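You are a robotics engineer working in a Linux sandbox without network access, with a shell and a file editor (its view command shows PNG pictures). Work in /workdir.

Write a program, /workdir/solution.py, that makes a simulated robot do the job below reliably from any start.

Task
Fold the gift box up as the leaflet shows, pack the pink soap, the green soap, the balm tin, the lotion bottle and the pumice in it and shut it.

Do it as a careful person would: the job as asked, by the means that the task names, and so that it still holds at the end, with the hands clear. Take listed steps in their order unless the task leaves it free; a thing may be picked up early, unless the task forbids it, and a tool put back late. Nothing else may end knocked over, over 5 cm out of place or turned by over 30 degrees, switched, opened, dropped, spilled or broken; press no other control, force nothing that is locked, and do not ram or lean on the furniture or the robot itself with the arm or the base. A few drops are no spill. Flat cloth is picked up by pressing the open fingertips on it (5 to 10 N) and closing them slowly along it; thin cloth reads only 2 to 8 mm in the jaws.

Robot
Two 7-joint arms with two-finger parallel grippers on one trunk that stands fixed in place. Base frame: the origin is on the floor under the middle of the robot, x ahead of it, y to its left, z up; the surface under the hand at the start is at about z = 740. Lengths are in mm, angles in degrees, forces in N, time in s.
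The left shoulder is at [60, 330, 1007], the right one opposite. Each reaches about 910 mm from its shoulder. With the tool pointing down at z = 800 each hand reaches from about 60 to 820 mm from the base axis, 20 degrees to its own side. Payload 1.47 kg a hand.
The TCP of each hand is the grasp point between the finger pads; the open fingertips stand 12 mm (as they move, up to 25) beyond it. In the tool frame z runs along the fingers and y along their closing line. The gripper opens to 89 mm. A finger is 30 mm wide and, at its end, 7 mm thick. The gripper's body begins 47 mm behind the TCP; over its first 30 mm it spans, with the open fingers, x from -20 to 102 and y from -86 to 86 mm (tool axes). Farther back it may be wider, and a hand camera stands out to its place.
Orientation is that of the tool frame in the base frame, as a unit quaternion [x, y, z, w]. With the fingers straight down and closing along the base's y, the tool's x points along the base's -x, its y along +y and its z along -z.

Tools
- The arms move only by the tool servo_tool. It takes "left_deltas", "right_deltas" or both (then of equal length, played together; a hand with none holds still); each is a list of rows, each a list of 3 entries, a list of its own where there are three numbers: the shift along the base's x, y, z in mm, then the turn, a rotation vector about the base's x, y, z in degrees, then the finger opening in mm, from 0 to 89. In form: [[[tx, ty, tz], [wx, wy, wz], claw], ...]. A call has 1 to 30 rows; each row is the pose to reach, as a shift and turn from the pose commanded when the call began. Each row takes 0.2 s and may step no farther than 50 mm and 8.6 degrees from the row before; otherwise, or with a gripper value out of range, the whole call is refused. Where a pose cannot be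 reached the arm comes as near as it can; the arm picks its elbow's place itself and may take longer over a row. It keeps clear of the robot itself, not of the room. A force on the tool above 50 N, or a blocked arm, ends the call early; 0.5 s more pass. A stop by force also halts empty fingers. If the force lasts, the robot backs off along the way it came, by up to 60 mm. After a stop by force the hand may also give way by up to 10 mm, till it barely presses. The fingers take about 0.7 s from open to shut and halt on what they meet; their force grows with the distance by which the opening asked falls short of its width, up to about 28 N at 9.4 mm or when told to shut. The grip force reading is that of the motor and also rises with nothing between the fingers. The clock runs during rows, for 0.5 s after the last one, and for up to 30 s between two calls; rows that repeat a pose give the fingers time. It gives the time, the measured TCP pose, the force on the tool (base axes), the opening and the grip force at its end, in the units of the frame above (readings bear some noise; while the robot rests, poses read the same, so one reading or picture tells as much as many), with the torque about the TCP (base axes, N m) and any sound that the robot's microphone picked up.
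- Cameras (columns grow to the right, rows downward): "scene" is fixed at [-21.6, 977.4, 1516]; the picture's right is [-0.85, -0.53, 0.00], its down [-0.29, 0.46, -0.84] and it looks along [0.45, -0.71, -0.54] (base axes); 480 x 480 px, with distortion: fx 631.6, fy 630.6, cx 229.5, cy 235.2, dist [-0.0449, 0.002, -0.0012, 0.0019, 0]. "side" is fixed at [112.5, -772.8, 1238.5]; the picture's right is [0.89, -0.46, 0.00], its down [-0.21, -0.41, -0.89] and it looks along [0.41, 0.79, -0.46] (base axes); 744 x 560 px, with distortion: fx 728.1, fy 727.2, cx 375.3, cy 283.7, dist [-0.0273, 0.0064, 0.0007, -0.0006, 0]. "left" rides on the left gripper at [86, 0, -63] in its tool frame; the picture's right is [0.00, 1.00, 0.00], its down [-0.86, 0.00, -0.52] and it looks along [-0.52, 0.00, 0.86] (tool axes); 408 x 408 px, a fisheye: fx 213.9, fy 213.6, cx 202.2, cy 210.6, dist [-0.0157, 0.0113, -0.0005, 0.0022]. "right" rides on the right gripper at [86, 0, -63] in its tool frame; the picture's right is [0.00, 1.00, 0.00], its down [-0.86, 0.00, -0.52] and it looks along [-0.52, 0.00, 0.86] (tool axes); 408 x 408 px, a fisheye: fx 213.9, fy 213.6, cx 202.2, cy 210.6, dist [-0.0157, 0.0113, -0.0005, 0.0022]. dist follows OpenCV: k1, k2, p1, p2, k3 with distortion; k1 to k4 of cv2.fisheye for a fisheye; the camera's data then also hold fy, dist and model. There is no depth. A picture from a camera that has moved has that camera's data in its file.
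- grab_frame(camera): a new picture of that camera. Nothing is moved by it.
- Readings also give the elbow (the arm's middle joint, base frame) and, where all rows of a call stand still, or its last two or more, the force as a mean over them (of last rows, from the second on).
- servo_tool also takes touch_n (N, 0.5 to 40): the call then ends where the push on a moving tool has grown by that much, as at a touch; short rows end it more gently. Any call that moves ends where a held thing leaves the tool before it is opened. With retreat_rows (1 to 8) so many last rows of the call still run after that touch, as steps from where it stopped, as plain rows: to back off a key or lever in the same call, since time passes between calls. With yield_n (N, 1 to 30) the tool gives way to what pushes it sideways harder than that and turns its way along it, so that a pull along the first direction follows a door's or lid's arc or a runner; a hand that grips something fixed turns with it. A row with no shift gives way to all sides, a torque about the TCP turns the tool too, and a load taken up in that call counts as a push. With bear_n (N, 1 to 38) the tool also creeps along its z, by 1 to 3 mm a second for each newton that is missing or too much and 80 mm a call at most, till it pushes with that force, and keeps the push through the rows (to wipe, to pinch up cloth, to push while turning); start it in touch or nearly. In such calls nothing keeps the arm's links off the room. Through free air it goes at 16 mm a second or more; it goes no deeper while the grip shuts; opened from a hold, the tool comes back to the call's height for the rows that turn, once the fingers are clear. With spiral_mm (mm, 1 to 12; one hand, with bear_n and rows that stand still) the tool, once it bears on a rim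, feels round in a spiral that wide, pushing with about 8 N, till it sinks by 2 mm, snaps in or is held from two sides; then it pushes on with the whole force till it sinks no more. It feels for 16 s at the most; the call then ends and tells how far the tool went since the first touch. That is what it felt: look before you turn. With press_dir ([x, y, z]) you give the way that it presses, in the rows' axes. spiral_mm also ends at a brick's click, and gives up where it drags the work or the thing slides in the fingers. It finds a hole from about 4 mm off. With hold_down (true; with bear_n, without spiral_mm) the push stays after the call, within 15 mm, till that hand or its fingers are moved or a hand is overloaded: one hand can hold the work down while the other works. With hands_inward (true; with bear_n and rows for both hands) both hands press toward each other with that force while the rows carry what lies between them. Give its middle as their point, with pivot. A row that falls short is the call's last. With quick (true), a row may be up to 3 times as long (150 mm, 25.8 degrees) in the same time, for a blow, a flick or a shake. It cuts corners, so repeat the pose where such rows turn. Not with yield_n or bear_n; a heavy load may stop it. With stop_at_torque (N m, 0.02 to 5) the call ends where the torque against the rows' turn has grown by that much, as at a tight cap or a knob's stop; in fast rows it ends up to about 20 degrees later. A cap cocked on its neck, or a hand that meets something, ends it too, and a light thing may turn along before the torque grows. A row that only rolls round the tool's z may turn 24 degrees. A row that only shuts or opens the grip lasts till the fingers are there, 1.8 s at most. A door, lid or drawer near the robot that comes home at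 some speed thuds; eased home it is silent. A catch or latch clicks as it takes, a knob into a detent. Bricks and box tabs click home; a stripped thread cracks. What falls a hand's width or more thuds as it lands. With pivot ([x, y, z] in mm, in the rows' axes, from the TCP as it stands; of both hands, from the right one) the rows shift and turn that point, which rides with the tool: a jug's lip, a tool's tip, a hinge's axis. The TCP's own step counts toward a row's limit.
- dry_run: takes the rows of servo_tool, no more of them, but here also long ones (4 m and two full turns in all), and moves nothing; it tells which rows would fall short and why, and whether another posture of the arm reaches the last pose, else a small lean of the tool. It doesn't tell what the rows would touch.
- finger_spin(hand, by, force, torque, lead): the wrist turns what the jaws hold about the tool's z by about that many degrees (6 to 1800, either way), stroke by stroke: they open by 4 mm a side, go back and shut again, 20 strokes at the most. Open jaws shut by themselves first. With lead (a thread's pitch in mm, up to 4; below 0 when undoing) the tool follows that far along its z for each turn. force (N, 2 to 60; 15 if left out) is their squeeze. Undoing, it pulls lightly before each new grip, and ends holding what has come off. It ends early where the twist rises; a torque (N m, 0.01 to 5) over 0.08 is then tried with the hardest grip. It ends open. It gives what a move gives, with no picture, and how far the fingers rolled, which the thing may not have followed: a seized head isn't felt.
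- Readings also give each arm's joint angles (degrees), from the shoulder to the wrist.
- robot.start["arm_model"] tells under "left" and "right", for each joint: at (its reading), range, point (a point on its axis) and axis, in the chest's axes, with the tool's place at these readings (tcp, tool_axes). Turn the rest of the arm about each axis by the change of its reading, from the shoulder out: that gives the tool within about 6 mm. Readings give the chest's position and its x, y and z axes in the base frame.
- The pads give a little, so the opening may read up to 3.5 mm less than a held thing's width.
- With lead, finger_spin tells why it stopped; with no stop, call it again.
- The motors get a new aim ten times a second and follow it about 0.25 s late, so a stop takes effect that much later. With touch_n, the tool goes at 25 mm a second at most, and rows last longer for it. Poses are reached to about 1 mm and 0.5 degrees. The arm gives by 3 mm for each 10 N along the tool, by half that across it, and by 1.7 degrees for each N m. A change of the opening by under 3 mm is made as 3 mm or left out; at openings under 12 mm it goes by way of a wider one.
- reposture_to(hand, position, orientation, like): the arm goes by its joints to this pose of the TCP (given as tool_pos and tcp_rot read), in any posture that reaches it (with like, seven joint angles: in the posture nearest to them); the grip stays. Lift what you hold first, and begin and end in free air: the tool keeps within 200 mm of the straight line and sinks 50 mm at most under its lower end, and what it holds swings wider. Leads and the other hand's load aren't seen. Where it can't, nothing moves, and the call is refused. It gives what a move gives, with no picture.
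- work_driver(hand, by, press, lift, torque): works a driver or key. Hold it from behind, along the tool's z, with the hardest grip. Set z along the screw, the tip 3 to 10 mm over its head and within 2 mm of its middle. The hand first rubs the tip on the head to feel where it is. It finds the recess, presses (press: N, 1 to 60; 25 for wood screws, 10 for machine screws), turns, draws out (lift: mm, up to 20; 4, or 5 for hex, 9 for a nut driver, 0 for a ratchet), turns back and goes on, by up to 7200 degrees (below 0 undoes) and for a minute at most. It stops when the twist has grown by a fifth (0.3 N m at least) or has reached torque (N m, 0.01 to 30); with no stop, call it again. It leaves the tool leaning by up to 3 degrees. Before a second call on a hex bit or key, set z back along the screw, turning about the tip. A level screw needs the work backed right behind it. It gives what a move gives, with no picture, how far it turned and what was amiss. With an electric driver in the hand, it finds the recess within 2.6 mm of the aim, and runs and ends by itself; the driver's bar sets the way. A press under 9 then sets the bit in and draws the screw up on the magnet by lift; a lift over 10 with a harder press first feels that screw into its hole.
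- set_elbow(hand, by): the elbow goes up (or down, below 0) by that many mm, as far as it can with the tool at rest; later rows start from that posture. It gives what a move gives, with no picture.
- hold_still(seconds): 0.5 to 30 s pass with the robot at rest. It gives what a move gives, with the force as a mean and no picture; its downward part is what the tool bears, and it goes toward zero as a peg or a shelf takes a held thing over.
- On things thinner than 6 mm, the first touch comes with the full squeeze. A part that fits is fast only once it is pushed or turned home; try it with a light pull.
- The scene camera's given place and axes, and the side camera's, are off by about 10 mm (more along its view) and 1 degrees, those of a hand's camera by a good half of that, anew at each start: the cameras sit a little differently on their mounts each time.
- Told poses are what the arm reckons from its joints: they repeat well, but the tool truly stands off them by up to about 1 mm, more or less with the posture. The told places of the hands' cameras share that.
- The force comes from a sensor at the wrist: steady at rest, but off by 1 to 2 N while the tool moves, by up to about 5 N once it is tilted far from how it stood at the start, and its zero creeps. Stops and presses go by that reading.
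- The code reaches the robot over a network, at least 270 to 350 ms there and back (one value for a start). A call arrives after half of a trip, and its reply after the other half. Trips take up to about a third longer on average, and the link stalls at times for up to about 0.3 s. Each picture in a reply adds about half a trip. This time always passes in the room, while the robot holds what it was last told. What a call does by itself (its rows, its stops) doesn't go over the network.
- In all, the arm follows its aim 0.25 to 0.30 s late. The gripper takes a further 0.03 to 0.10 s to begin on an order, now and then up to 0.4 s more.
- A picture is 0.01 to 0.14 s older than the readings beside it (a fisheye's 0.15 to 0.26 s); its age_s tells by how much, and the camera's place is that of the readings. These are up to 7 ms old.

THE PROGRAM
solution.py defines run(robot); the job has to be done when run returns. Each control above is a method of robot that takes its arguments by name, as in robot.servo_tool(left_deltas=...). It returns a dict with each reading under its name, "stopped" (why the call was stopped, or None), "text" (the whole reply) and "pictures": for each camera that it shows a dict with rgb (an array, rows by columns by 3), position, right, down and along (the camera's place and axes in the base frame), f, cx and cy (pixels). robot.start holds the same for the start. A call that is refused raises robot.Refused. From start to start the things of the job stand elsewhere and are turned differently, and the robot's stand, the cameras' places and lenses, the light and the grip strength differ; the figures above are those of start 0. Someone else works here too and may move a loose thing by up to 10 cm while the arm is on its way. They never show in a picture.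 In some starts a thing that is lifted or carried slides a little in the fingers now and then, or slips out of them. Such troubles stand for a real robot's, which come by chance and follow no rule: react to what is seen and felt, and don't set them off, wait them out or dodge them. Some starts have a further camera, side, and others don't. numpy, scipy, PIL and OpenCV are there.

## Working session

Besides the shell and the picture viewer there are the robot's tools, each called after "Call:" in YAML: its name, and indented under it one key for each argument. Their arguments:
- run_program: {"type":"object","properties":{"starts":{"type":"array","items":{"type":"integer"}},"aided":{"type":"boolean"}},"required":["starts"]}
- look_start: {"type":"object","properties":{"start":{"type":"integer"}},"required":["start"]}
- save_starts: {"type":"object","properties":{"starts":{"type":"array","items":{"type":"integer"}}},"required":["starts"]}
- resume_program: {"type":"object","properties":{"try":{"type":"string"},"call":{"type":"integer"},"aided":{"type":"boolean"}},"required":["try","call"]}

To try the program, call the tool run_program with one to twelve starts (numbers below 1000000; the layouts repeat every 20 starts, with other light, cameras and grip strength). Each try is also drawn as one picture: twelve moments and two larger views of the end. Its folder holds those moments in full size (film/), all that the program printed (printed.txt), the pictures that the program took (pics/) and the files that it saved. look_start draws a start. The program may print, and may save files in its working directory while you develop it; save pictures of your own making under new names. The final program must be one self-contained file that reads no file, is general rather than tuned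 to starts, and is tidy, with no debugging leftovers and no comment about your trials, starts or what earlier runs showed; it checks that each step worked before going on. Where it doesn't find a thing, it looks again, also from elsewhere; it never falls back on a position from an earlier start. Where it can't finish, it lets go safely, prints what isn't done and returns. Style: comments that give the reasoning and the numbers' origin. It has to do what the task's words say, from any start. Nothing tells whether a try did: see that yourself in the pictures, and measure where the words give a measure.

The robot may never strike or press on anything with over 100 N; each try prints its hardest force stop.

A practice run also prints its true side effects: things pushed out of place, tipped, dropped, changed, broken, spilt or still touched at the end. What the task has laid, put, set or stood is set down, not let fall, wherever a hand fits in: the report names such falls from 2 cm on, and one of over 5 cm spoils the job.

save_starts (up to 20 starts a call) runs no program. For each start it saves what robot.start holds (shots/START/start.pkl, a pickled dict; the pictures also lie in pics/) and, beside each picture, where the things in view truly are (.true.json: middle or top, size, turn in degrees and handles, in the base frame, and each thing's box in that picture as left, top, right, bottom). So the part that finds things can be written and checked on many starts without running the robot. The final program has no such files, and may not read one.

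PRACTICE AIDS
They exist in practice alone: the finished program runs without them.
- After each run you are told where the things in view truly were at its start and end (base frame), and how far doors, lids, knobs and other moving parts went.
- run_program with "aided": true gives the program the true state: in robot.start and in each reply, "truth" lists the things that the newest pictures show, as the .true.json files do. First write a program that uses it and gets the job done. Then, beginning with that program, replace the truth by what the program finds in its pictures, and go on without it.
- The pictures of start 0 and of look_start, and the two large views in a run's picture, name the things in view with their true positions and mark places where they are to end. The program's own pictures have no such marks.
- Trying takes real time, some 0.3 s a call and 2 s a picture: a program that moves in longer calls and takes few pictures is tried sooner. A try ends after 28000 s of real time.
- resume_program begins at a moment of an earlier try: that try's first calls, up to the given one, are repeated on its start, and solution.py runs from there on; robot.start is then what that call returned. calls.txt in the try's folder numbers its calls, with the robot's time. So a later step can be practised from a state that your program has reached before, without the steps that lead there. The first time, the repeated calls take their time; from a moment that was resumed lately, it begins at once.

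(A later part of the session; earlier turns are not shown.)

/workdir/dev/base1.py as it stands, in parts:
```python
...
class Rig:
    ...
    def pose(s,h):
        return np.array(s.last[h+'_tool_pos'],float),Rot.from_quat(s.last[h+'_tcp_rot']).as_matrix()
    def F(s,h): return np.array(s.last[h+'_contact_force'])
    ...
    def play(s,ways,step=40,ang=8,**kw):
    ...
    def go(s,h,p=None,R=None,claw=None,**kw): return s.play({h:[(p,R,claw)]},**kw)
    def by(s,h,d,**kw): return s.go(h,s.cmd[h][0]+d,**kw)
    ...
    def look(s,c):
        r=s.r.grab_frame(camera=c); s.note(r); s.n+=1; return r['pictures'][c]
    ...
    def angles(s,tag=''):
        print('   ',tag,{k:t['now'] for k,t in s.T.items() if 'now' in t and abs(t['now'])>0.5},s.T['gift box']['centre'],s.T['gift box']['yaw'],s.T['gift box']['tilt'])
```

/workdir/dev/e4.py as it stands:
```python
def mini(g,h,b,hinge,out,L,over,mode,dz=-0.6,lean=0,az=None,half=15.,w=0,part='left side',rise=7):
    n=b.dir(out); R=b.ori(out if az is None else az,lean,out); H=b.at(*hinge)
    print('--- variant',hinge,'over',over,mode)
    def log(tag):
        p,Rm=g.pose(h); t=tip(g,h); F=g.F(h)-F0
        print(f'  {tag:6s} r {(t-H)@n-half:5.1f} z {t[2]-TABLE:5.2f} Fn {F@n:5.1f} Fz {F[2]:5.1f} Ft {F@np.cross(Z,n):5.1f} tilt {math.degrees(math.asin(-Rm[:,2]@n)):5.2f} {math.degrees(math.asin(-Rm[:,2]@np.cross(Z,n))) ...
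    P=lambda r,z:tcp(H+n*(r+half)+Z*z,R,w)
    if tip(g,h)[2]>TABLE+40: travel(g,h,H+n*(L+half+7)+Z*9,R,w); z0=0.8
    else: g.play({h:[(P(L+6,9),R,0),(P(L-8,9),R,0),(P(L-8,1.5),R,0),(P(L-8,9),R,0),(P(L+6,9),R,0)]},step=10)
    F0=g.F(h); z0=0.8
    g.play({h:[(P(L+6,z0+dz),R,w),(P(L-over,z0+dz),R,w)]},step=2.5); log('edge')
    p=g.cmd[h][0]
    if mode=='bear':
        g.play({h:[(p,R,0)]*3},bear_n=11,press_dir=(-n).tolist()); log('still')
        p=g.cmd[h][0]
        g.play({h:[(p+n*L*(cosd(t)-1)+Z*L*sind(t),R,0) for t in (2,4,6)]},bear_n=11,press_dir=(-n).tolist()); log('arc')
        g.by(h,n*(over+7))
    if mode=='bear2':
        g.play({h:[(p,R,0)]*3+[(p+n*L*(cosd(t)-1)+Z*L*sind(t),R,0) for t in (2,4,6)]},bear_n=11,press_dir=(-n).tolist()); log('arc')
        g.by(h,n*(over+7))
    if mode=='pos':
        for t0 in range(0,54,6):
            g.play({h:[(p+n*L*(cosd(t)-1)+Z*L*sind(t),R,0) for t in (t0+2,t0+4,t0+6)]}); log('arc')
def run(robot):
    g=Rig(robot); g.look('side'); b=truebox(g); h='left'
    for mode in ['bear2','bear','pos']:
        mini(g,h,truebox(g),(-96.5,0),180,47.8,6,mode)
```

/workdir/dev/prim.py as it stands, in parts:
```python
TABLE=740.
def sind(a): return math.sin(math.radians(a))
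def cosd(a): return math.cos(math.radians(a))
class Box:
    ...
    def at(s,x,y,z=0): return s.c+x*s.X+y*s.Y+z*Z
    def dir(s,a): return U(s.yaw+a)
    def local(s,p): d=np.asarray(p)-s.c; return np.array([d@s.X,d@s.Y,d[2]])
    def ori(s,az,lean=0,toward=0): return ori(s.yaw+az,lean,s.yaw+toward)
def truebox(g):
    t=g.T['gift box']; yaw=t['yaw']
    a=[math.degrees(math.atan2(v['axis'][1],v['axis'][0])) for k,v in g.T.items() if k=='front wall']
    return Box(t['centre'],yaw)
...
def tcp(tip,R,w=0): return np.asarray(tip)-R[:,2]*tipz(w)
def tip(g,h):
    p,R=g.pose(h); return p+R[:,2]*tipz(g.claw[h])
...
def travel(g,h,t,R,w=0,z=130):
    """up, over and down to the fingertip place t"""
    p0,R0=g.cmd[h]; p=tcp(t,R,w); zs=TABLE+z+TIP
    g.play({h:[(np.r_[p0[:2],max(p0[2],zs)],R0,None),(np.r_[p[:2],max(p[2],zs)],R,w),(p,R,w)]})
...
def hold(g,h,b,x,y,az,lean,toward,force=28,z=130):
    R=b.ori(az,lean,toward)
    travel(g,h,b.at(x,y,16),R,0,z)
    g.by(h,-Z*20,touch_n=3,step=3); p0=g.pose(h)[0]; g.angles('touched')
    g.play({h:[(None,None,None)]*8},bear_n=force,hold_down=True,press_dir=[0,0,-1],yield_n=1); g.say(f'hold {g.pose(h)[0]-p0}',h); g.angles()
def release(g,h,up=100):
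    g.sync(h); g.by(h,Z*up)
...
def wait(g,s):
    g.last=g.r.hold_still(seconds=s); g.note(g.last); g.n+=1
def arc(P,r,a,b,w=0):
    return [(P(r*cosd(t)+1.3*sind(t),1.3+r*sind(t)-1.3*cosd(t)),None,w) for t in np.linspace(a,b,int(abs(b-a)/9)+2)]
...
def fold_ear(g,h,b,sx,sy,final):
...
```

View /workdir/runs/012_start0/film.png

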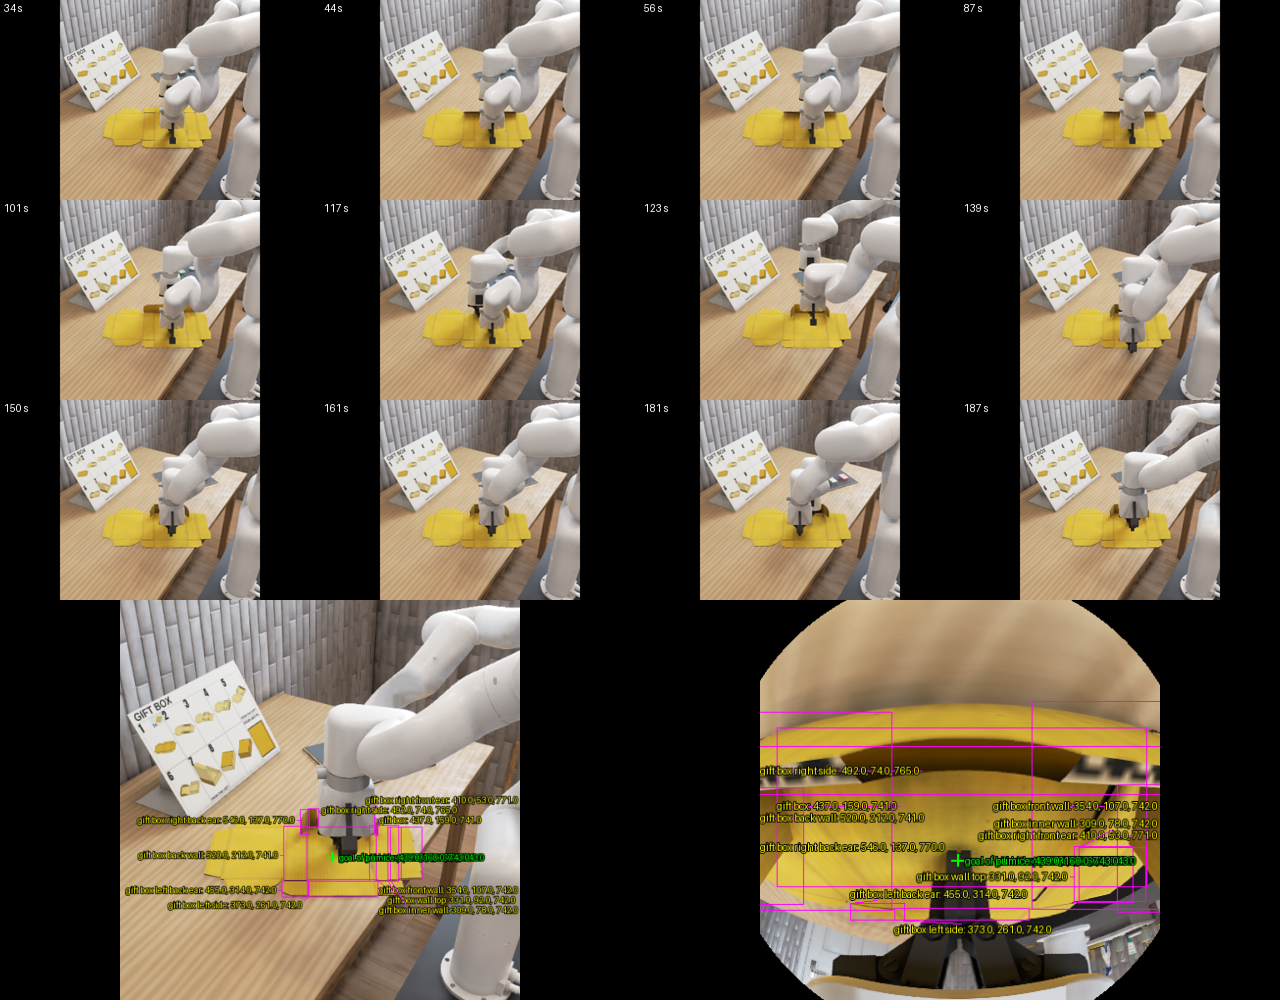

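```bash
cd /workdir/dev; sed -i "s/for mode in \['bear2','bear','pos'\]/for mode in ['pos']/; s/for t0 in range(0,54,6):/for t0 in range(0,54,3):/; s/for t in (t0+2,t0+4,t0+6)\]}); log('arc')/for t in (t0+1.5,t0+3)]}); log('arc'); print('            holder',g.pose('right')[0],g.F('right'))/" e4.py; cat base1.py arm.py prim.py e4.py > ../solution.py
```

```text
(no output)
```

Call:
resume_program:
  try: "012_start0"
  call: 37
  aided: true

```text
start 0: the program ran to its end; ended at 160 s after 21 calls; force stops 0; side effects: gift box is still touched; gift box left side is still touched; picture: runs/016_start0/film.png
truly, at the start (base frame, mm): gift box middle [453.0, 130.0, 741.0], turned -54.0 degrees; pink soap middle [478.0, -309.0, 759.0], turned -30.0 degrees; gift box inside top [454.0, 131.0, 743.0], turned -54.0 degrees; green soap middle [622.0, -300.0, 759.0], turned -30.0 degrees; balm tin middle [579.0, -373.0, 758.0], turned -30.0 degrees; lotion bottle middle [522.0, -242.0, 759.0], turned -30.0 degrees; pumice middle [566.0, -176.0, 759.0], turned -30.0 degrees; gift box right side middle [525.0, 33.0, 741.0], turned to 0.0 degrees (shut 90.0, open 0.0); gift box front wall middle [374.0, 72.0, 741.0], turned to -0.0 degrees (shut 90.0, open 0.0); gift box right front ear middle [444.0, -26.0, 741.0], turned to -0.0 degrees (shut 90.0, open 0.0); gift box wall top middle [352.0, 55.0, 741.0], turned to -0.0 degrees (shut 90.0, open 0.0); gift box inner wall middle [330.0, 39.0, 741.0], turned to -0.0 degrees (shut 90.0, open 0.0); gift box back wall middle [532.0, 188.0, 741.0], turned to -0.0 degrees (shut 90.0, open 0.0); gift box right back ear middle [603.0, 91.0, 741.0], turned to 0.0 degrees (shut 90.0, open 0.0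); gift box left side middle [381.0, 227.0, 741.0], turned to 0.0 degrees (shut 90.0, open 0.0); gift box left front ear middle [301.0, 168.0, 741.0], turned to -0.0 degrees (shut 90.0, open 0.0)
truly, at the end (base frame, mm): gift box middle [438.0, 158.0, 741.0], turned -57.0 degrees; pink soap middle [478.0, -309.0, 759.0], turned -30.0 degrees; gift box inside top [440.0, 159.0, 743.0], turned -57.0 degrees; green soap middle [622.0, -300.0, 759.0], turned -30.0 degrees; balm tin middle [579.0, -373.0, 758.0], turned -30.0 degrees; lotion bottle middle [522.0, -242.0, 759.0], turned -30.0 degrees; pumice middle [566.0, -176.0, 759.0], turned -30.0 degrees; gift box left side middle [379.0, 250.0, 762.0], turned to 57.6 degrees (shut 90.0, open 0.0); gift box right side middle [493.0, 72.0, 765.0], turned to 77.8 degrees (shut 90.0, open 0.0); gift box right back ear middle [547.0, 136.0, 770.0], turned to 70.7 degrees (shut 90.0, open 0.0); gift box right front ear middle [411.0, 52.0, 771.0], turned to 70.7 degrees (shut 90.0, open 0.0); gift box back wall middle [521.0, 211.0, 741.0], turned to 0.1 degrees (shut 90.0, open 0.0); gift box front wall middle [355.0, 105.0, 742.0], turned to 0.0 degrees (shut 90.0, open 0.0); gift box left back ear middle [461.0, 303.0, 762.0], turned to 0.1 degrees (shut 90.0, open 0.0); gift box left front ear middle [295.0, 196.0, 762.0], turned to -0.0 degrees (shut 90.0, open 0.0); gift box wall top middle [332.0, 90.0, 742.0], turned to -0.0 degrees (shut 90.0, open 0.0)
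truly, parts that move: gift box right side turns from 90 (shut) to 0 (open) degrees: 0 at the start, 0 to 77.8 on the way, 77.8 at the end; gift box front wall turns from 90 (shut) to 0 (open) degrees: -0 at the start, -0 to -0 on the way, 0 at the end; gift box right front ear turns from 90 (shut) to 0 (open) degrees: -0 at the start, -0 to 70.7 on the way, 70.7 at the end; gift box wall top turns from 90 (shut) to 0 (open) degrees: -0 at the start, -0 to -0 on the way, -0 at the end; gift box inner wall turns from 90 (shut) to 0 (open) degrees: -0 at the start, -0 to -0 on the way, -0 at the end; gift box back wall turns from 90 (shut) to 0 (open) degrees: -0 at the start, -0 to 0.1 on the way, 0.1 at the end; gift box right back ear turns from 90 (shut) to 0 (open) degrees: 0 at the start, 0 to 70.8 on the way, 70.7 at the end; gift box left side turns from 90 (shut) to 0 (open) degrees: 0 at the start, 0 to 57.6 on the way, 57.6 at the end
 Fz  -1.5 Ft  -2.6 tilt -0.67  0.02 ang 9.1 edge z 7.56 [437.0, 159.0, 741.0]
            holder [446.2 145.8 768.9] [-1.3 -4.7 28.1]
  arc    r  45.0 z 10.90 Fn  10.0 Fz  -1.8 Ft  -3.0 tilt -0.67  0.02 ang 12.1 edge z 10.02 [437.0, 159.0, 741.0]
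            holder [446.3 145.9 768.9] [-1.3 -4.7 28.3]
  arc    r  44.3 z 13.20 Fn  11.4 Fz  -1.5 Ft  -3.0 tilt -0.67  0.02 ang 15.1 edge z 12.45 [437.0, 158.0, 741.0]
            holder [446.3 145.8 768.9] [-1.4 -5.  28.4]
  arc    r  43.8 z 15.20 Fn  11.0 Fz  -1.3 Ft  -1.3 tilt -0.66 -0.23 ang 17.4 edge z 14.29 [438.0, 158.0, 741.0]
            holder [446.4 145.7 768.9] [-1.2 -5.2 28.4]
  arc    r  43.0 z 17.50 Fn  10.6 Fz  -0.7 Ft  -1.2 tilt -0.71 -0.13 ang 20.4 edge z 16.66 [438.0, 158.0, 741.0]
            holder [446.4 145.6 768.9] [-1.4 -5.3 28.6]
  arc    r  42.0 z 19.60 Fn  11.6 Fz  -0.1 Ft  -1.1 tilt -0.71 -0.13 ang 23.2 edge z 18.83 [438.0, 158.0, 741.0]
            holder [446.5 145.6 768.9] [-1.3 -5.  28.4]
  arc    r  40.7 z 22.70 Fn  12.6 Fz   1.5 Ft  -0.9 tilt -0.71 -0.13 ang 27.3 edge z 21.92 [438.0, 158.0, 741.0]
            holder [446.5 145.6 768.9] [-1.1 -5.1 28.3]
  arc    r  39.6 z 24.90 Fn  13.4 Fz   2.9 Ft  -0.4 tilt -0.71 -0.13 ang 30.1 edge z 23.97 [438.0, 158.0, 741.0]
            holder [446.6 145.5 768.9] [-1.  -5.3 28.4]
  arc    r  38.1 z 27.20 Fn  12.2 Fz   3.0 Ft   0.5 tilt -0.71 -0.13 ang 33.4 edge z 26.31 [438.0, 158.0, 741.0]
            holder [446.7 145.4 768.9] [-0.8 -5.2 28.4]
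  arc    r  36.0 z 30.40 Fn  13.8 Fz   5.4 Ft  -1.1 tilt -0.61 -0.08 ang 37.7 edge z 29.23 [438.0, 158.0, 741.0]
            holder [446.7 145.4 768.9] [-0.9 -5.3 28.4]
  arc    r  34.5 z 32.00 Fn  12.6 Fz   5.4 Ft  -0.7 tilt -0.61 -0.08 ang 40.4 edge z 30.98 [438.0, 158.0, 741.0]
            holder [446.7 145.6 768.9] [-0.8 -5.3 28.3]
  arc    r  32.1 z 34.60 Fn  11.9 Fz   6.3 Ft  -0.1 tilt -0.46 -0.12 ang 44.6 edge z 33.56 [438.0, 158.0, 741.0]
            holder [446.7 145.5 768.9] [-0.9 -5.3 28.4]
  arc    r  30.0 z 36.80 Fn  12.6 Fz   8.3 Ft   0.7 tilt -0.46 -0.12 ang 48.1 edge z 35.58 [438.0, 158.0, 741.0]
            holder [446.8 145.5 768.9] [-0.6 -5.3 28.3]
  arc    r  28.0 z 38.40 Fn  11.6 Fz   8.3 Ft   1.1 tilt -0.46 -0.12 ang 51.4 edge z 37.36 [438.0, 158.0, 741.0]
            holder [446.8 145.5 768.9] [-0.6 -5.3 28.3]
  arc    r  24.1 z 39.30 Fn   6.6 Fz   3.6 Ft   0.5 tilt -0.26 -0.01 ang 57.5 edge z 40.31 [438.0, 158.0, 741.0]
            holder [446.9 145.4 768.9] [-0.8 -5.3 28.4]
```

```bash
cd /workdir/dev; cat > e4.py <<'EOF'
def mini(g,h,b,hinge,out,L,over,to,da,dz=-0.6,lean=0,az=None,half=15.,w=0,part='left side',bear=0):
    n=b.dir(out); R=b.ori(out if az is None else az,lean,out); H=b.at(*hinge)
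    print('--- variant',hinge,'over',over,to,da,bear)
    def log(tag):
        p,Rm=g.pose(h); t=tip(g,h); F=g.F(h)-F0
        print(f'  {tag:6s} r {(t-H)@n-half:5.1f} z {t[2]-TABLE:5.2f} Fn {F@n:5.1f} Fz {F[2]:5.1f} Ft {F@np.cross(Z,n):5.1f} tilt {math.degrees(math.asin(-Rm[:,2]@n)):5.2f} {math.degrees(math.asin(-Rm[:,2]@np.cross(Z,n))):5.2f} ang',g.T[part]['now'],'edge z %.2f'%(L*sind(g.T[part]['now'])),g.T['gift box']['centre'],g.last[h+'_joint angles'],g.last['time'])
    P=lambda r,z:tcp(H+n*(r+half)+Z*z,R,w)
    if tip(g,h)[2]>TABLE+60: travel(g,h,H+n*(L+half+7)+Z*9,R,w)
    else: g.play({h:[(P(L+6,30),R,0),(P(L+6,9),R,0)]},step=10)
    F0=g.F(h); z0=0.8
    g.play({h:[(P(L+6,z0+dz),R,w),(P(L-over,z0+dz),R,w)]},step=2.5); log('edge')
    p=g.cmd[h][0]
    kw=dict(bear_n=bear,press_dir=(-n).tolist()) if bear else {}
    g.play({h:[(p,R,0)]*3+[(p+n*L*(cosd(t)-1)+Z*L*sind(t),R,0) for t in np.arange(da,to+.1,da)]},**kw); log('arc')
    return g.T[part]['now']>5
def run(robot):
    g=Rig(robot); g.look('side'); b=truebox(g); h='left'
    for to,da,bear in [(42,2,11),(42,2,0),(24,2,11),(24,2,0),(12,2,0)]:
        if mini(g,h,truebox(g),(-96.5,0),180,47.8,6,to,da,bear=bear): break
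EOF
cat base1.py arm.py prim.py e4.py > ../solution.py
```

```text
(no output)
```

Call:
resume_program:
  try: "012_start0"
  call: 37
  aided: true

```text
start 0: the program ran to its end; ended at 144 s after 4 calls; force stops 0; side effects: gift box is still touched; gift box left side is still touched; picture: runs/017_start0/film.png
truly, at the start (base frame, mm): gift box middle [453.0, 130.0, 741.0], turned -54.0 degrees; pink soap middle [478.0, -309.0, 759.0], turned -30.0 degrees; gift box inside top [454.0, 131.0, 743.0], turned -54.0 degrees; green soap middle [622.0, -300.0, 759.0], turned -30.0 degrees; balm tin middle [579.0, -373.0, 758.0], turned -30.0 degrees; lotion bottle middle [522.0, -242.0, 759.0], turned -30.0 degrees; pumice middle [566.0, -176.0, 759.0], turned -30.0 degrees; gift box right side middle [525.0, 33.0, 741.0], turned to 0.0 degrees (shut 90.0, open 0.0); gift box front wall middle [374.0, 72.0, 741.0], turned to -0.0 degrees (shut 90.0, open 0.0); gift box right front ear middle [444.0, -26.0, 741.0], turned to -0.0 degrees (shut 90.0, open 0.0); gift box wall top middle [352.0, 55.0, 741.0], turned to -0.0 degrees (shut 90.0, open 0.0); gift box inner wall middle [330.0, 39.0, 741.0], turned to -0.0 degrees (shut 90.0, open 0.0); gift box back wall middle [532.0, 188.0, 741.0], turned to -0.0 degrees (shut 90.0, open 0.0); gift box right back ear middle [603.0, 91.0, 741.0], turned to 0.0 degrees (shut 90.0, open 0.0); gift box left side middle [381.0, 227.0, 741.0], turned to 0.0 degrees (shut 90.0, open 0.0); gift box left front ear middle [301.0, 168.0, 741.0], turned to -0.0 degrees (shut 90.0, open 0.0)
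truly, at the end (base frame, mm): gift box middle [437.0, 159.0, 741.0], turned -58.0 degrees; pink soap middle [478.0, -309.0, 759.0], turned -30.0 degrees; gift box inside top [438.0, 160.0, 743.0], turned -58.0 degrees; green soap middle [622.0, -300.0, 759.0], turned -30.0 degrees; balm tin middle [579.0, -373.0, 758.0], turned -30.0 degrees; lotion bottle middle [522.0, -242.0, 759.0], turned -30.0 degrees; pumice middle [566.0, -176.0, 759.0], turned -30.0 degrees; gift box left side middle [375.0, 256.0, 757.0], turned to 39.7 degrees (shut 90.0, open 0.0); gift box right side middle [491.0, 73.0, 765.0], turned to 77.8 degrees (shut 90.0, open 0.0); gift box right back ear middle [545.0, 137.0, 770.0], turned to 70.7 degrees (shut 90.0, open 0.0); gift box right front ear middle [409.0, 53.0, 771.0], turned to 70.7 degrees (shut 90.0, open 0.0); gift box back wall middle [520.0, 212.0, 741.0], turned to 0.1 degrees (shut 90.0, open 0.0); gift box front wall middle [354.0, 107.0, 742.0], turned to 0.0 degrees (shut 90.0, open 0.0); gift box left back ear middle [458.0, 309.0, 757.0], turned to 0.1 degrees (shut 90.0, open 0.0); gift box left front ear middle [291.0, 203.0, 757.0], turned to -0.0 degrees (shut 90.0, open 0.0); gift box wall top middle [331.0, 92.0, 742.0], turned to -0.0 degrees (shut 90.0, open 0.0)
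truly, parts that move: gift box right side turns from 90 (shut) to 0 (open) degrees: 0 at the start, 0 to 77.8 on the way, 77.8 at the end; gift box front wall turns from 90 (shut) to 0 (open) degrees: -0 at the start, -0 to -0 on the way, 0 at the end; gift box right front ear turns from 90 (shut) to 0 (open) degrees: -0 at the start, -0 to 70.7 on the way, 70.7 at the end; gift box wall top turns from 90 (shut) to 0 (open) degrees: -0 at the start, -0 to -0 on the way, -0 at the end; gift box inner wall turns from 90 (shut) to 0 (open) degrees: -0 at the start, -0 to -0 on the way, -0 at the end; gift box back wall turns from 90 (shut) to 0 (open) degrees: -0 at the start, -0 to 0.1 on the way, 0.1 at the end; gift box right back ear turns from 90 (shut) to 0 (open) degrees: 0 at the start, 0 to 70.8 on the way, 70.7 at the end; gift box left side turns from 90 (shut) to 0 (open) degrees: 0 at the start, 0 to 39.7 on the way, 39.7 at the end
--- variant (-96.5, 0) over 6 42 2 11
  edge   r  48.0 z  0.80 Fn  16.5 Fz   7.4 Ft  -0.6 tilt -0.67  0.02 ang 0.1 edge z 0.08 [437.0, 160.0, 741.0] [-16.3, -5.9, 25.0, 164.3, 5.4, 21.5, 125.8] 138.1
  arc    r  36.6 z 31.40 Fn   9.4 Fz   2.4 Ft  -1.2 tilt -0.41  0.03 ang 39.6 edge z 30.47 [437.0, 159.0, 741.0] [-13.8, -12.5, 24.7, 162.5, 9.9, 29.6, 123.8] 143.7
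```

```bash
cd /workdir/dev; cat > e4.py <<'EOF'
def run(robot):
    g=Rig(robot); h='left'; b=Box((436,160),-58); part='left side'; L=47.8; half=15
    n=b.dir(180); H=b.at(-96.5,0); F0=0
    def log(tag):
        p,Rm=g.pose(h); t=tip(g,h); F=g.F(h)-F0
        print(f'  {tag:6s} r {(t-H)@n-half:5.1f} z {t[2]-TABLE:5.2f} Fn {F@n:5.1f} Fz {F[2]:5.1f} Ft {F@np.cross(Z,n):5.1f} tilt {math.degrees(math.asin(-Rm[:,2]@n)):5.2f} {math.degrees(math.asin(-Rm[:,2]@np.cross(Z,n))):5.2f} ang',g.T.get(part,{}).get('now'),g.T['gift box']['centre'],g.last[h+'_joint angles'],g.last['time'])
    p,R=g.cmd[h]; log('start')
    g.play({h:[(p,R,0)]*3+[(p+n*L*(cosd(t)-1)+Z*L*sind(t),R,0) for t in np.arange(2,10.1,2)]},bear_n=11,press_dir=(-n).tolist()); log('arc')
    print(g.last['text'])
    g.look('left'); g.look('scene'); log('end')
EOF
cat base1.py arm.py prim.py e4.py > ../solution.py
```

```text
(no output)
```

Call:
resume_program:
  try: "012_start0"
  call: 40
  aided: true

```text
start 0: the program ran to its end; ended at 142 s after 3 calls; force stops 0; side effects: gift box is still touched; gift box left side is still touched; picture: runs/018_start0/film.png
truly, at the start (base frame, mm): gift box middle [453.0, 130.0, 741.0], turned -54.0 degrees; pink soap middle [478.0, -309.0, 759.0], turned -30.0 degrees; gift box inside top [454.0, 131.0, 743.0], turned -54.0 degrees; green soap middle [622.0, -300.0, 759.0], turned -30.0 degrees; balm tin middle [579.0, -373.0, 758.0], turned -30.0 degrees; lotion bottle middle [522.0, -242.0, 759.0], turned -30.0 degrees; pumice middle [566.0, -176.0, 759.0], turned -30.0 degrees; gift box right side middle [525.0, 33.0, 741.0], turned to 0.0 degrees (shut 90.0, open 0.0); gift box front wall middle [374.0, 72.0, 741.0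], turned to -0.0 degrees (shut 90.0, open 0.0); gift box right front ear middle [444.0, -26.0, 741.0], turned to -0.0 degrees (shut 90.0, open 0.0); gift box wall top middle [352.0, 55.0, 741.0], turned to -0.0 degrees (shut 90.0, open 0.0); gift box inner wall middle [330.0, 39.0, 741.0], turned to -0.0 degrees (shut 90.0, open 0.0); gift box back wall middle [532.0, 188.0, 741.0], turned to -0.0 degrees (shut 90.0, open 0.0); gift box right back ear middle [603.0, 91.0, 741.0], turned to 0.0 degrees (shut 90.0, open 0.0); gift box left side middle [381.0, 227.0, 741.0], turned to 0.0 degrees (shut 90.0, open 0.0); gift box left front ear middle [301.0, 168.0, 741.0], turned to -0.0 degrees (shut 90.0, open 0.0)
truly, at the end (base frame, mm): gift box middle [437.0, 159.0, 741.0], turned -58.0 degrees; pink soap middle [478.0, -309.0, 759.0], turned -30.0 degrees; gift box inside top [438.0, 160.0, 743.0], turned -58.0 degrees; green soap middle [622.0, -300.0, 759.0], turned -30.0 degrees; balm tin middle [579.0, -373.0, 758.0], turned -30.0 degrees; lotion bottle middle [522.0, -242.0, 759.0], turned -30.0 degrees; pumice middle [566.0, -176.0, 759.0], turned -30.0 degrees; gift box left side middle [373.0, 261.0, 745.0], turned to 7.4 degrees (shut 90.0, open 0.0); gift box right side middle [491.0, 74.0, 765.0], turned to 77.8 degrees (shut 90.0, open 0.0); gift box right back ear middle [545.0, 137.0, 770.0], turned to 70.7 degrees (shut 90.0, open 0.0); gift box right front ear middle [409.0, 53.0, 771.0], turned to 70.7 degrees (shut 90.0, open 0.0); gift box back wall middle [520.0, 212.0, 741.0], turned to 0.1 degrees (shut 90.0, open 0.0); gift box front wall middle [354.0, 107.0, 742.0], turned to 0.0 degrees (shut 90.0, open 0.0); gift box left back ear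 middle [455.0, 313.0, 745.0], turned to 0.1 degrees (shut 90.0, open 0.0); gift box left front ear middle [288.0, 208.0, 745.0], turned to -0.0 degrees (shut 90.0, open 0.0); gift box wall top middle [331.0, 92.0, 742.0], turned to -0.0 degrees (shut 90.0, open 0.0)
truly, parts that move: gift box right side turns from 90 (shut) to 0 (open) degrees: 0 at the start, 0 to 77.8 on the way, 77.8 at the end; gift box front wall turns from 90 (shut) to 0 (open) degrees: -0 at the start, -0 to -0 on the way, 0 at the end; gift box right front ear turns from 90 (shut) to 0 (open) degrees: -0 at the start, -0 to 70.7 on the way, 70.7 at the end; gift box wall top turns from 90 (shut) to 0 (open) degrees: -0 at the start, -0 to -0 on the way, -0 at the end; gift box inner wall turns from 90 (shut) to 0 (open) degrees: -0 at the start, -0 to -0 on the way, -0 at the end; gift box back wall turns from 90 (shut) to 0 (open) degrees: -0 at the start, -0 to 0.1 on the way, 0.1 at the end; gift box right back ear turns from 90 (shut) to 0 (open) degrees: 0 at the start, 0 to 70.8 on the way, 70.7 at the end; gift box left side turns from 90 (shut) to 0 (open) degrees: 0 at the start, 0 to 7.4 on the way, 7.4 at the end
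  start  r  47.7 z  0.90 Fn  16.2 Fz   6.4 Ft  -2.0 tilt -0.67  0.02 ang 0.0 [437.0, 160.0, 741.0] [-16.4, -5.8, 25.1, 164.2, 5.5, 21.5, 125.9] 139.0
  arc    r  46.8 z  7.10 Fn  10.4 Fz  -1.4 Ft  -2.6 tilt -0.61 -0.08 ang 7.4 [437.0, 159.0, 741.0] [-15.8, -7.4, 24.9, 164.0, 7.0, 23.3, 124.8] 141.4
time: 141.4
left_tool_pos: [352.0, 293.9, 770.7]
left_tcp_rot: [0.483, 0.876, 0.002, -0.005]
left_contact_force: [-3.3, 10.2, -1.4]
left_torque: [0.26, 0.08, 0.04]
left_width: 0.0
left_gripper_force: 21.9
left_joint angles: [-15.8, -7.4, 24.9, 164.0, 7.0, 23.3, 124.8]
left_elbow: [75.0, 311.0, 1304.1]
right_tool_pos: [445.7, 146.4, 768.8]
right_tcp_rot: [0.868, -0.482, -0.106, -0.065]
right_contact_force: [-1.7, -4.1, 27.8]
right_still pressing with: 28
right_torque: [-0.1, -0.06, 0.0]
right_width: 0.0
right_gripper_force: 21.7
right_joint angles: [34.0, 40.5, 15.8, 97.2, 5.5, 39.5, 99.7]
right_elbow: [242.1, -189.9, 1196.9]
left joints allow a turn about the tool's z of: [310.0, -90.0]
chest position: [-0.5, -0.0, 1006.9]
chest axes: [[1.0, 0.0, 0.0005], [0.0, 1.0, 0.0], [-0.0005, 0.0, 1.0]]
  end    r  46.8 z  7.10 Fn  10.4 Fz  -1.4 Ft  -2.6 tilt -0.61 -0.08 ang 7.4 [437.0, 159.0, 741.0] [-15.8, -7.4, 24.9, 164.0, 7.0, 23.3, 124.8] 141.4
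```

```bash
cd /workdir/dev; sed -i 's/np.arange(2,10.1,2)/np.arange(2,42.1,2)/; /print(g.last/d' e4.py; cat base1.py arm.py prim.py e4.py > ../solution.py; grep -n "def raise_edge" -A14 ../runs/012_start0/solution.py
```

```text
160:def raise_edge(g,h,b,hinge,out,L,push,to=42,az=None,half=15.):
161-    n=b.dir(out); R=b.ori(out if az is None else az); H=b.at(*hinge)
162-    P=lambda r,z:tcp(H+n*(r+half)+Z*z,R)
163-    def log(tag): g.say(f'{tag} r {(tip(g,h)-H)@n-half:.1f} z {tip(g,h)[2]-TABLE:.1f} Fn {(g.F(h)-F0)@n:.1f}',h)
164-    travel(g,h,H+n*(L+half+7)+Z*9,R); F0=g.F(h)
165-    r=g.by(h,-Z*13,touch_n=2.5,step=2.5); z0=tip(g,h)[2]-TABLE
166-    log('table')
167-    g.play({h:[(P(L+6,z0-0.6),R,0),(P(L-6,z0-0.6),R,0)]},step=2.5); log('edge')
168-    p=g.cmd[h][0]
169-    way=[(p,R,0)]*3+[(p+n*L*(cosd(t)-1)+Z*L*sind(t),R,0) for t in np.arange(2,to+1,2)]
170-    g.play({h:way},bear_n=push,press_dir=(-n).tolist()); log('arc'); g.angles()
171-    return P
172-def wait(g,s):
173-    g.last=g.r.hold_still(seconds=s); g.note(g.last); g.n+=1
174-def arc(P,r,a,b,w=0):
```

Call:
resume_program:
  try: "012_start0"
  call: 40
  aided: true

```text
start 0: the program ran to its end; ended at 146 s after 3 calls; force stops 0; side effects: gift box is still touched; picture: runs/019_start0/film.png
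truly, at the start (base frame, mm): gift box middle [453.0, 130.0, 741.0], turned -54.0 degrees; pink soap middle [478.0, -309.0, 759.0], turned -30.0 degrees; gift box inside top [454.0, 131.0, 743.0], turned -54.0 degrees; green soap middle [622.0, -300.0, 759.0], turned -30.0 degrees; balm tin middle [579.0, -373.0, 758.0], turned -30.0 degrees; lotion bottle middle [522.0, -242.0, 759.0], turned -30.0 degrees; pumice middle [566.0, -176.0, 759.0], turned -30.0 degrees; gift box right side middle [525.0, 33.0, 741.0], turned to 0.0 degrees (shut 90.0, open 0.0); gift box front wall middle [374.0, 72.0, 741.0], turned to -0.0 degrees (shut 90.0, open 0.0); gift box right front ear middle [444.0, -26.0, 741.0], turned to -0.0 degrees (shut 90.0, open 0.0); gift box wall top middle [352.0, 55.0, 741.0], turned to -0.0 degrees (shut 90.0, open 0.0); gift box inner wall middle [330.0, 39.0, 741.0], turned to -0.0 degrees (shut 90.0, open 0.0); gift box back wall middle [532.0, 188.0, 741.0], turned to -0.0 degrees (shut 90.0, open 0.0); gift box right back ear middle [603.0, 91.0, 741.0], turned to 0.0 degrees (shut 90.0, open 0.0); gift box left side middle [381.0, 227.0, 741.0], turned to 0.0 degrees (shut 90.0, open 0.0); gift box left front ear middle [301.0, 168.0, 741.0], turned to -0.0 degrees (shut 90.0, open 0.0)
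truly, at the end (base frame, mm): gift box middle [437.0, 159.0, 741.0], turned -58.0 degrees; pink soap middle [478.0, -309.0, 759.0], turned -30.0 degrees; gift box inside top [439.0, 160.0, 743.0], turned -58.0 degrees; green soap middle [622.0, -300.0, 759.0], turned -30.0 degrees; balm tin middle [579.0, -373.0, 758.0], turned -30.0 degrees; lotion bottle middle [522.0, -242.0, 759.0], turned -30.0 degrees; pumice middle [566.0, -176.0, 759.0], turned -30.0 degrees; gift box left side middle [372.0, 261.0, 742.0], turned to 1.3 degrees (shut 90.0, open 0.0); gift box right side middle [492.0, 73.0, 765.0], turned to 77.8 degrees (shut 90.0, open 0.0); gift box right back ear middle [545.0, 137.0, 770.0], turned to 70.7 degrees (shut 90.0, open 0.0); gift box right front ear middle [409.0, 53.0, 771.0], turned to 70.7 degrees (shut 90.0, open 0.0); gift box back wall middle [520.0, 212.0, 741.0], turned to 0.1 degrees (shut 90.0, open 0.0); gift box front wall middle [354.0, 107.0, 742.0], turned to 0.0 degrees (shut 90.0, open 0.0); gift box left back ear middle [455.0, 313.0, 742.0], turned to 0.1 degrees (shut 90.0, open 0.0); gift box left front ear middle [288.0, 207.0, 742.0], turned to -0.0 degrees (shut 90.0, open 0.0); gift box wall top middle [331.0, 92.0, 742.0], turned to -0.0 degrees (shut 90.0, open 0.0)
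truly, parts that move: gift box right side turns from 90 (shut) to 0 (open) degrees: 0 at the start, 0 to 77.8 on the way, 77.8 at the end; gift box front wall turns from 90 (shut) to 0 (open) degrees: -0 at the start, -0 to -0 on the way, 0 at the end; gift box right front ear turns from 90 (shut) to 0 (open) degrees: -0 at the start, -0 to 70.7 on the way, 70.7 at the end; gift box wall top turns from 90 (shut) to 0 (open) degrees: -0 at the start, -0 to -0 on the way, -0 at the end; gift box inner wall turns from 90 (shut) to 0 (open) degrees: -0 at the start, -0 to -0 on the way, -0 at the end; gift box back wall turns from 90 (shut) to 0 (open) degrees: -0 at the start, -0 to 0.1 on the way, 0.1 at the end; gift box right back ear turns from 90 (shut) to 0 (open) degrees: 0 at the start, 0 to 70.7 on the way, 70.7 at the end; gift box left side turns from 90 (shut) to 0 (open) degrees: 0 at the start, 0 to 1.3 on the way, 1.3 at the end
  start  r  47.7 z  0.90 Fn  16.2 Fz   6.4 Ft  -2.0 tilt -0.67  0.02 ang 0.0 [437.0, 160.0, 741.0] [-16.4, -5.8, 25.1, 164.2, 5.5, 21.5, 125.9] 139.0
  arc    r   1.8 z 32.30 Fn  -0.1 Fz  -0.1 Ft   0.4 tilt  0.00  0.00 ang 1.3 [437.0, 159.0, 741.0] [-13.3, -8.1, 27.9, 158.1, 7.7, 29.3, 129.5] 144.6
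  end    r   1.8 z 32.30 Fn  -0.1 Fz  -0.1 Ft   0.4 tilt  0.00  0.00 ang 1.3 [437.0, 159.0, 741.0] [-13.3, -8.1, 27.9, 158.1, 7.7, 29.3, 129.5] 144.6
```

```bash
cd /workdir/dev; cat >> prim.py <<'EOF'
def fold_flap(g,h,b,hinge,out,L,final,dwell=0,push=12,half=15.,az=None,part=None,lean=0,toward=0,rr=0.72,back=True,slow=(3,8,13,18,24,32,45)):
    n=b.dir(out); tg=np.cross(Z,n); R=b.ori(out if az is None else az,lean,toward); H=b.at(*hinge)
    P=lambda r,z:tcp(H+n*(r+half)+Z*z,R)
    def log(tag):
        t=tip(g,h); F=g.F(h)-F0
        print(f'  [{g.n}] {tag:6s} r {(t-H)@n-half:5.1f} z {t[2]-TABLE:5.2f} Fn {F@n:5.1f} Fz {F[2]:5.1f} Ft {F@tg:5.1f} ang',g.T.get(part,{}).get('now'),g.T['gift box']['centre'],g.last['time'])
    travel(g,h,H+n*(L+half+7)+Z*9,R); F0=g.F(h)
    g.by(h,-Z*13,touch_n=2.5,step=2.5); z0=tip(g,h)[2]-TABLE; log('table')
    for attempt in range(4):
        g.play({h:[(P(L+6,z0-0.4),R,0),(P(L-4,z0-0.4),R,0)]},step=2.5); log('edge')
        for i in range(4):
            F=g.F(h)-F0; miss=push-(F@n-0.5*max(0,F[2]))
            if miss<2: break
            g.by(h,-n*min(4,miss/2),step=2); log('more')
        p=g.cmd[h][0].copy(); t0=0; ok=True
        for t1 in slow:
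            g.play({h:[(p+n*L*(cosd(t)-1)+Z*L*sind(t),R,0) for t in np.linspace(t0,t1,4)[1:]]}); log(f'up {t1}')
            F=g.F(h)-F0; t0=t1
            if F@n<0.25*push: ok=False; break
            p+=-n*np.clip((push-F@n)/2.5,-1.5,2)+tg*np.clip(F@tg/5,-1,1)
        if ok: break
        g.go(h,P(L+6,tip(g,h)[2]-TABLE),R)
    r=rr*L
    g.play({h:[(P(1.3,r),R,0)]+arc(P,r,90,final)},step=7); log('over')
    if dwell: wait(g,dwell)
    if back: g.play({h:arc(P,r,final,45)}); log('let go'); g.angles()
    return P
EOF
cat > e5.py <<'EOF'
def run(robot):
    g=Rig(robot); g.look('side'); b=truebox(g); h='left'
    fold_flap(g,h,b,(-96.5,0),180,47.8,130,10,part='left side')
    fold_ear(g,'left',b,-1,-1,155)
    fold_ear(g,'left',b,-1,1,155)
    travel(g,'left',b.at(-170,0,130),b.ori(180))
    release(g,'right')
    g.look('side');g.angles()
EOF
cat base1.py arm.py prim.py e5.py > ../solution.py
```

```text
(no output)
```

Call:
resume_program:
  try: "012_start0"
  call: 37
  aided: true

```text
start 0: the program ran to its end; ended at 190 s after 23 calls; force stops 0; side effects: none; picture: runs/020_start0/film.png
truly, at the start (base frame, mm): gift box middle [453.0, 130.0, 741.0], turned -54.0 degrees; pink soap middle [478.0, -309.0, 759.0], turned -30.0 degrees; gift box inside top [454.0, 131.0, 743.0], turned -54.0 degrees; green soap middle [622.0, -300.0, 759.0], turned -30.0 degrees; balm tin middle [579.0, -373.0, 758.0], turned -30.0 degrees; lotion bottle middle [522.0, -242.0, 759.0], turned -30.0 degrees; pumice middle [566.0, -176.0, 759.0], turned -30.0 degrees; gift box right side middle [525.0, 33.0, 741.0], turned to 0.0 degrees (shut 90.0, open 0.0); gift box front wall middle [374.0, 72.0, 741.0], turned to -0.0 degrees (shut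 90.0, open 0.0); gift box right front ear middle [444.0, -26.0, 741.0], turned to -0.0 degrees (shut 90.0, open 0.0); gift box wall top middle [352.0, 55.0, 741.0], turned to -0.0 degrees (shut 90.0, open 0.0); gift box inner wall middle [330.0, 39.0, 741.0], turned to -0.0 degrees (shut 90.0, open 0.0); gift box back wall middle [532.0, 188.0, 741.0], turned to -0.0 degrees (shut 90.0, open 0.0); gift box right back ear middle [603.0, 91.0, 741.0], turned to 0.0 degrees (shut 90.0, open 0.0); gift box left side middle [381.0, 227.0, 741.0], turned to 0.0 degrees (shut 90.0, open 0.0); gift box left front ear middle [301.0, 168.0, 741.0], turned to -0.0 degrees (shut 90.0, open 0.0)
truly, at the end (base frame, mm): gift box middle [436.0, 157.0, 742.0], turned -58.0 degrees; pink soap middle [478.0, -309.0, 759.0], turned -30.0 degrees; gift box inside top [437.0, 158.0, 743.0], turned -58.0 degrees; green soap middle [622.0, -300.0, 759.0], turned -30.0 degrees; balm tin middle [579.0, -373.0, 758.0], turned -30.0 degrees; lotion bottle middle [522.0, -242.0, 759.0], turned -30.0 degrees; pumice middle [566.0, -176.0, 759.0], turned -30.0 degrees; gift box right side middle [490.0, 71.0, 765.0], turned to 77.8 degrees (shut 90.0, open 0.0); gift box right front ear middle [408.0, 51.0, 771.0], turned to 70.6 degrees (shut 90.0, open 0.0); gift box right back ear middle [544.0, 135.0, 770.0], turned to 70.7 degrees (shut 90.0, open 0.0); gift box left front ear middle [332.0, 181.0, 773.0], turned to 81.4 degrees (shut 90.0, open 0.0); gift box front wall middle [353.0, 104.0, 742.0], turned to 0.0 degrees (shut 90.0, open 0.0); gift box left side middle [380.0, 245.0, 765.0], turned to 72.5 degrees (shut 90.0, open 0.0); gift box left back ear middle [458.0, 264.0,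 772.0], turned to 79.8 degrees (shut 90.0, open 0.0); gift box back wall middle [519.0, 210.0, 742.0], turned to 0.0 degrees (shut 90.0, open 0.0); gift box wall top middle [330.0, 90.0, 742.0], turned to -0.0 degrees (shut 90.0, open 0.0)
truly, parts that move: gift box right side turns from 90 (shut) to 0 (open) degrees: 0 at the start, 0 to 77.8 on the way, 77.8 at the end; gift box front wall turns from 90 (shut) to 0 (open) degrees: -0 at the start, -0 to -0 on the way, 0 at the end; gift box right front ear turns from 90 (shut) to 0 (open) degrees: -0 at the start, -0 to 70.7 on the way, 70.6 at the end; gift box wall top turns from 90 (shut) to 0 (open) degrees: -0 at the start, -0 to -0 on the way, -0 at the end; gift box inner wall turns from 90 (shut) to 0 (open) degrees: -0 at the start, -0 to -0 on the way, -0 at the end; gift box back wall turns from 90 (shut) to 0 (open) degrees: -0 at the start, -0 to 0.1 on the way, 0 at the end; gift box right back ear turns from 90 (shut) to 0 (open) degrees: 0 at the start, 0 to 70.8 on the way, 70.7 at the end; gift box left side turns from 90 (shut) to 0 (open) degrees: 0 at the start, 0 to 128.7 on the way, 72.5 at the end
  [3] table  r  55.1 z  0.80 Fn   0.0 Fz  -0.2 Ft   0.0 ang 0.2 [436.0, 160.0, 741.0] 137.4
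  [4] edge   r  48.3 z  0.70 Fn  13.8 Fz   5.4 Ft  -2.3 ang 0.1 [436.0, 160.0, 741.0] 139.4
  [5] up 3   r  47.5 z  1.20 Fn  11.4 Fz  -0.1 Ft  -3.4 ang 0.5 [437.0, 160.0, 741.0] 140.9
  [6] up 8   r  47.0 z  5.00 Fn  10.9 Fz  -1.0 Ft  -2.9 ang 5.2 [437.0, 160.0, 741.0] 142.3
  [7] up 13  r  46.4 z  9.10 Fn  10.3 Fz  -1.7 Ft  -1.3 ang 9.9 [437.0, 159.0, 741.0] 143.8
  [8] up 18  r  45.7 z 12.30 Fn  12.0 Fz  -1.7 Ft  -1.8 ang 13.9 [437.0, 159.0, 741.0] 145.2
  [9] up 24  r  44.0 z 16.90 Fn  12.8 Fz  -0.5 Ft   0.1 ang 19.7 [437.0, 159.0, 741.0] 146.6
  [10] up 32  r  40.8 z 24.10 Fn  12.5 Fz   1.7 Ft   1.4 ang 28.9 [437.0, 159.0, 741.0] 148.1
  [11] up 45  r  34.1 z 33.80 Fn  13.9 Fz   6.8 Ft   1.5 ang 43.3 [438.0, 159.0, 741.0] 149.5
  [12] over   r -20.7 z 28.80 Fn   4.0 Fz   1.4 Ft  -0.8 ang 128.0 [438.0, 159.0, 741.0] 152.3
  [14] let go r  24.9 z 24.70 Fn  -0.0 Fz   0.0 Ft   0.1 ang 76.0 [438.0, 159.0, 741.0] 166.2
     {'right side': 77.8, 'right back ear': 70.7, 'right front ear': 70.7, 'left side': 76.0} [438.0, 159.0, 741.0] -58.0 0
[16] ear left t 173.2 p [362.8 194.4 777.6] err [1.4 0.2 0. ] F [-0.4, -1.1, -0.1] w 0.0 22.3 
     {'right side': 77.8, 'right back ear': 70.7, 'right front ear': 70.7, 'left side': 71.9, 'left front ear': 157.2} [438.0, 159.0, 741.0] -58.0 0
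    let go {'right side': 77.8, 'right back ear': 70.7, 'right front ear': 70.7, 'left side': 71.6, 'left front ear': 81.5} [438.0, 159.0, 741.0] -58.0 0
[19] ear left t 182.7 p [441.1 243.3 776.9] err [ 1.1 -0.  -0.7] F [0.4, -0.6, 0.1] w 0.0 22.1 
     {'right side': 77.8, 'right back ear': 70.7, 'right front ear': 70.7, 'left side': 73.3, 'left back ear': 154.6, 'left front ear': 81.5} [438.0, 159.0, 741.0] -58.0 0
    let go {'right side': 77.8, 'right back ear': 70.7, 'right front ear': 70.7, 'left side': 72.5, 'left back ear': 79.9, 'left front ear': 81.5} [438.0, 159.0, 741.0] -58.0 0
     {'right side': 77.8, 'right back ear': 70.7, 'right front ear': 70.6, 'left side': 72.5, 'left back ear': 79.8, 'left front ear': 81.4} [436.0, 157.0, 742.0] -58.0 0
```

```bash
cd /workdir/dev; tail -3 ../runs/020_start0/calls.txt; cat > e5.py <<'EOF'
def run(robot):
    g=Rig(robot); g.look('side'); b=truebox(g); h='right'
    hold(g,'left',b,0,48,90,30,90)
    travel(g,h,b.at(0,-198,100),b.ori(-90)); g.look('right'); print(list(g.T))
    b=truebox(g)
    fold_flap(g,h,b,(0,-74.4),-90,101.6,90,part='front wall',rr=0.82,back=False,push=9,slow=(2,5,10,15,22,32,45)); g.angles()
    g.look('side'); g.look('scene'); g.look('right')
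    R=b.ori(-90)
    def log(tag):
        F=g.F(h); print(f'  [{g.n}] {tag} tip',b.local(tip(g,h)),'F',np.array([F@b.X,F@b.Y,F[2]]),{k:g.T[k]['now'] for k in ['front wall','wall top','inner wall','left side','right side','left front ear','right front ear'] if k in g.T},g.T['gift box']['centre'])
    log('up')
    d=38
    for f in range(10,91,10):
        g.go(h,tcp(b.at(0,-74.4+d*sind(f)-1.3*cosd(f)-15,48.5+d*cosd(f)+1.3*sind(f)),R),R,step=3); log(f)
    g.look('side'); g.look('scene'); g.look('right')
EOF
cat base1.py arm.py prim.py e5.py > ../solution.py
```

```text
58 187.6 s servo_tool
59 189.1 s servo_tool
60 189.4 s grab_frame
```

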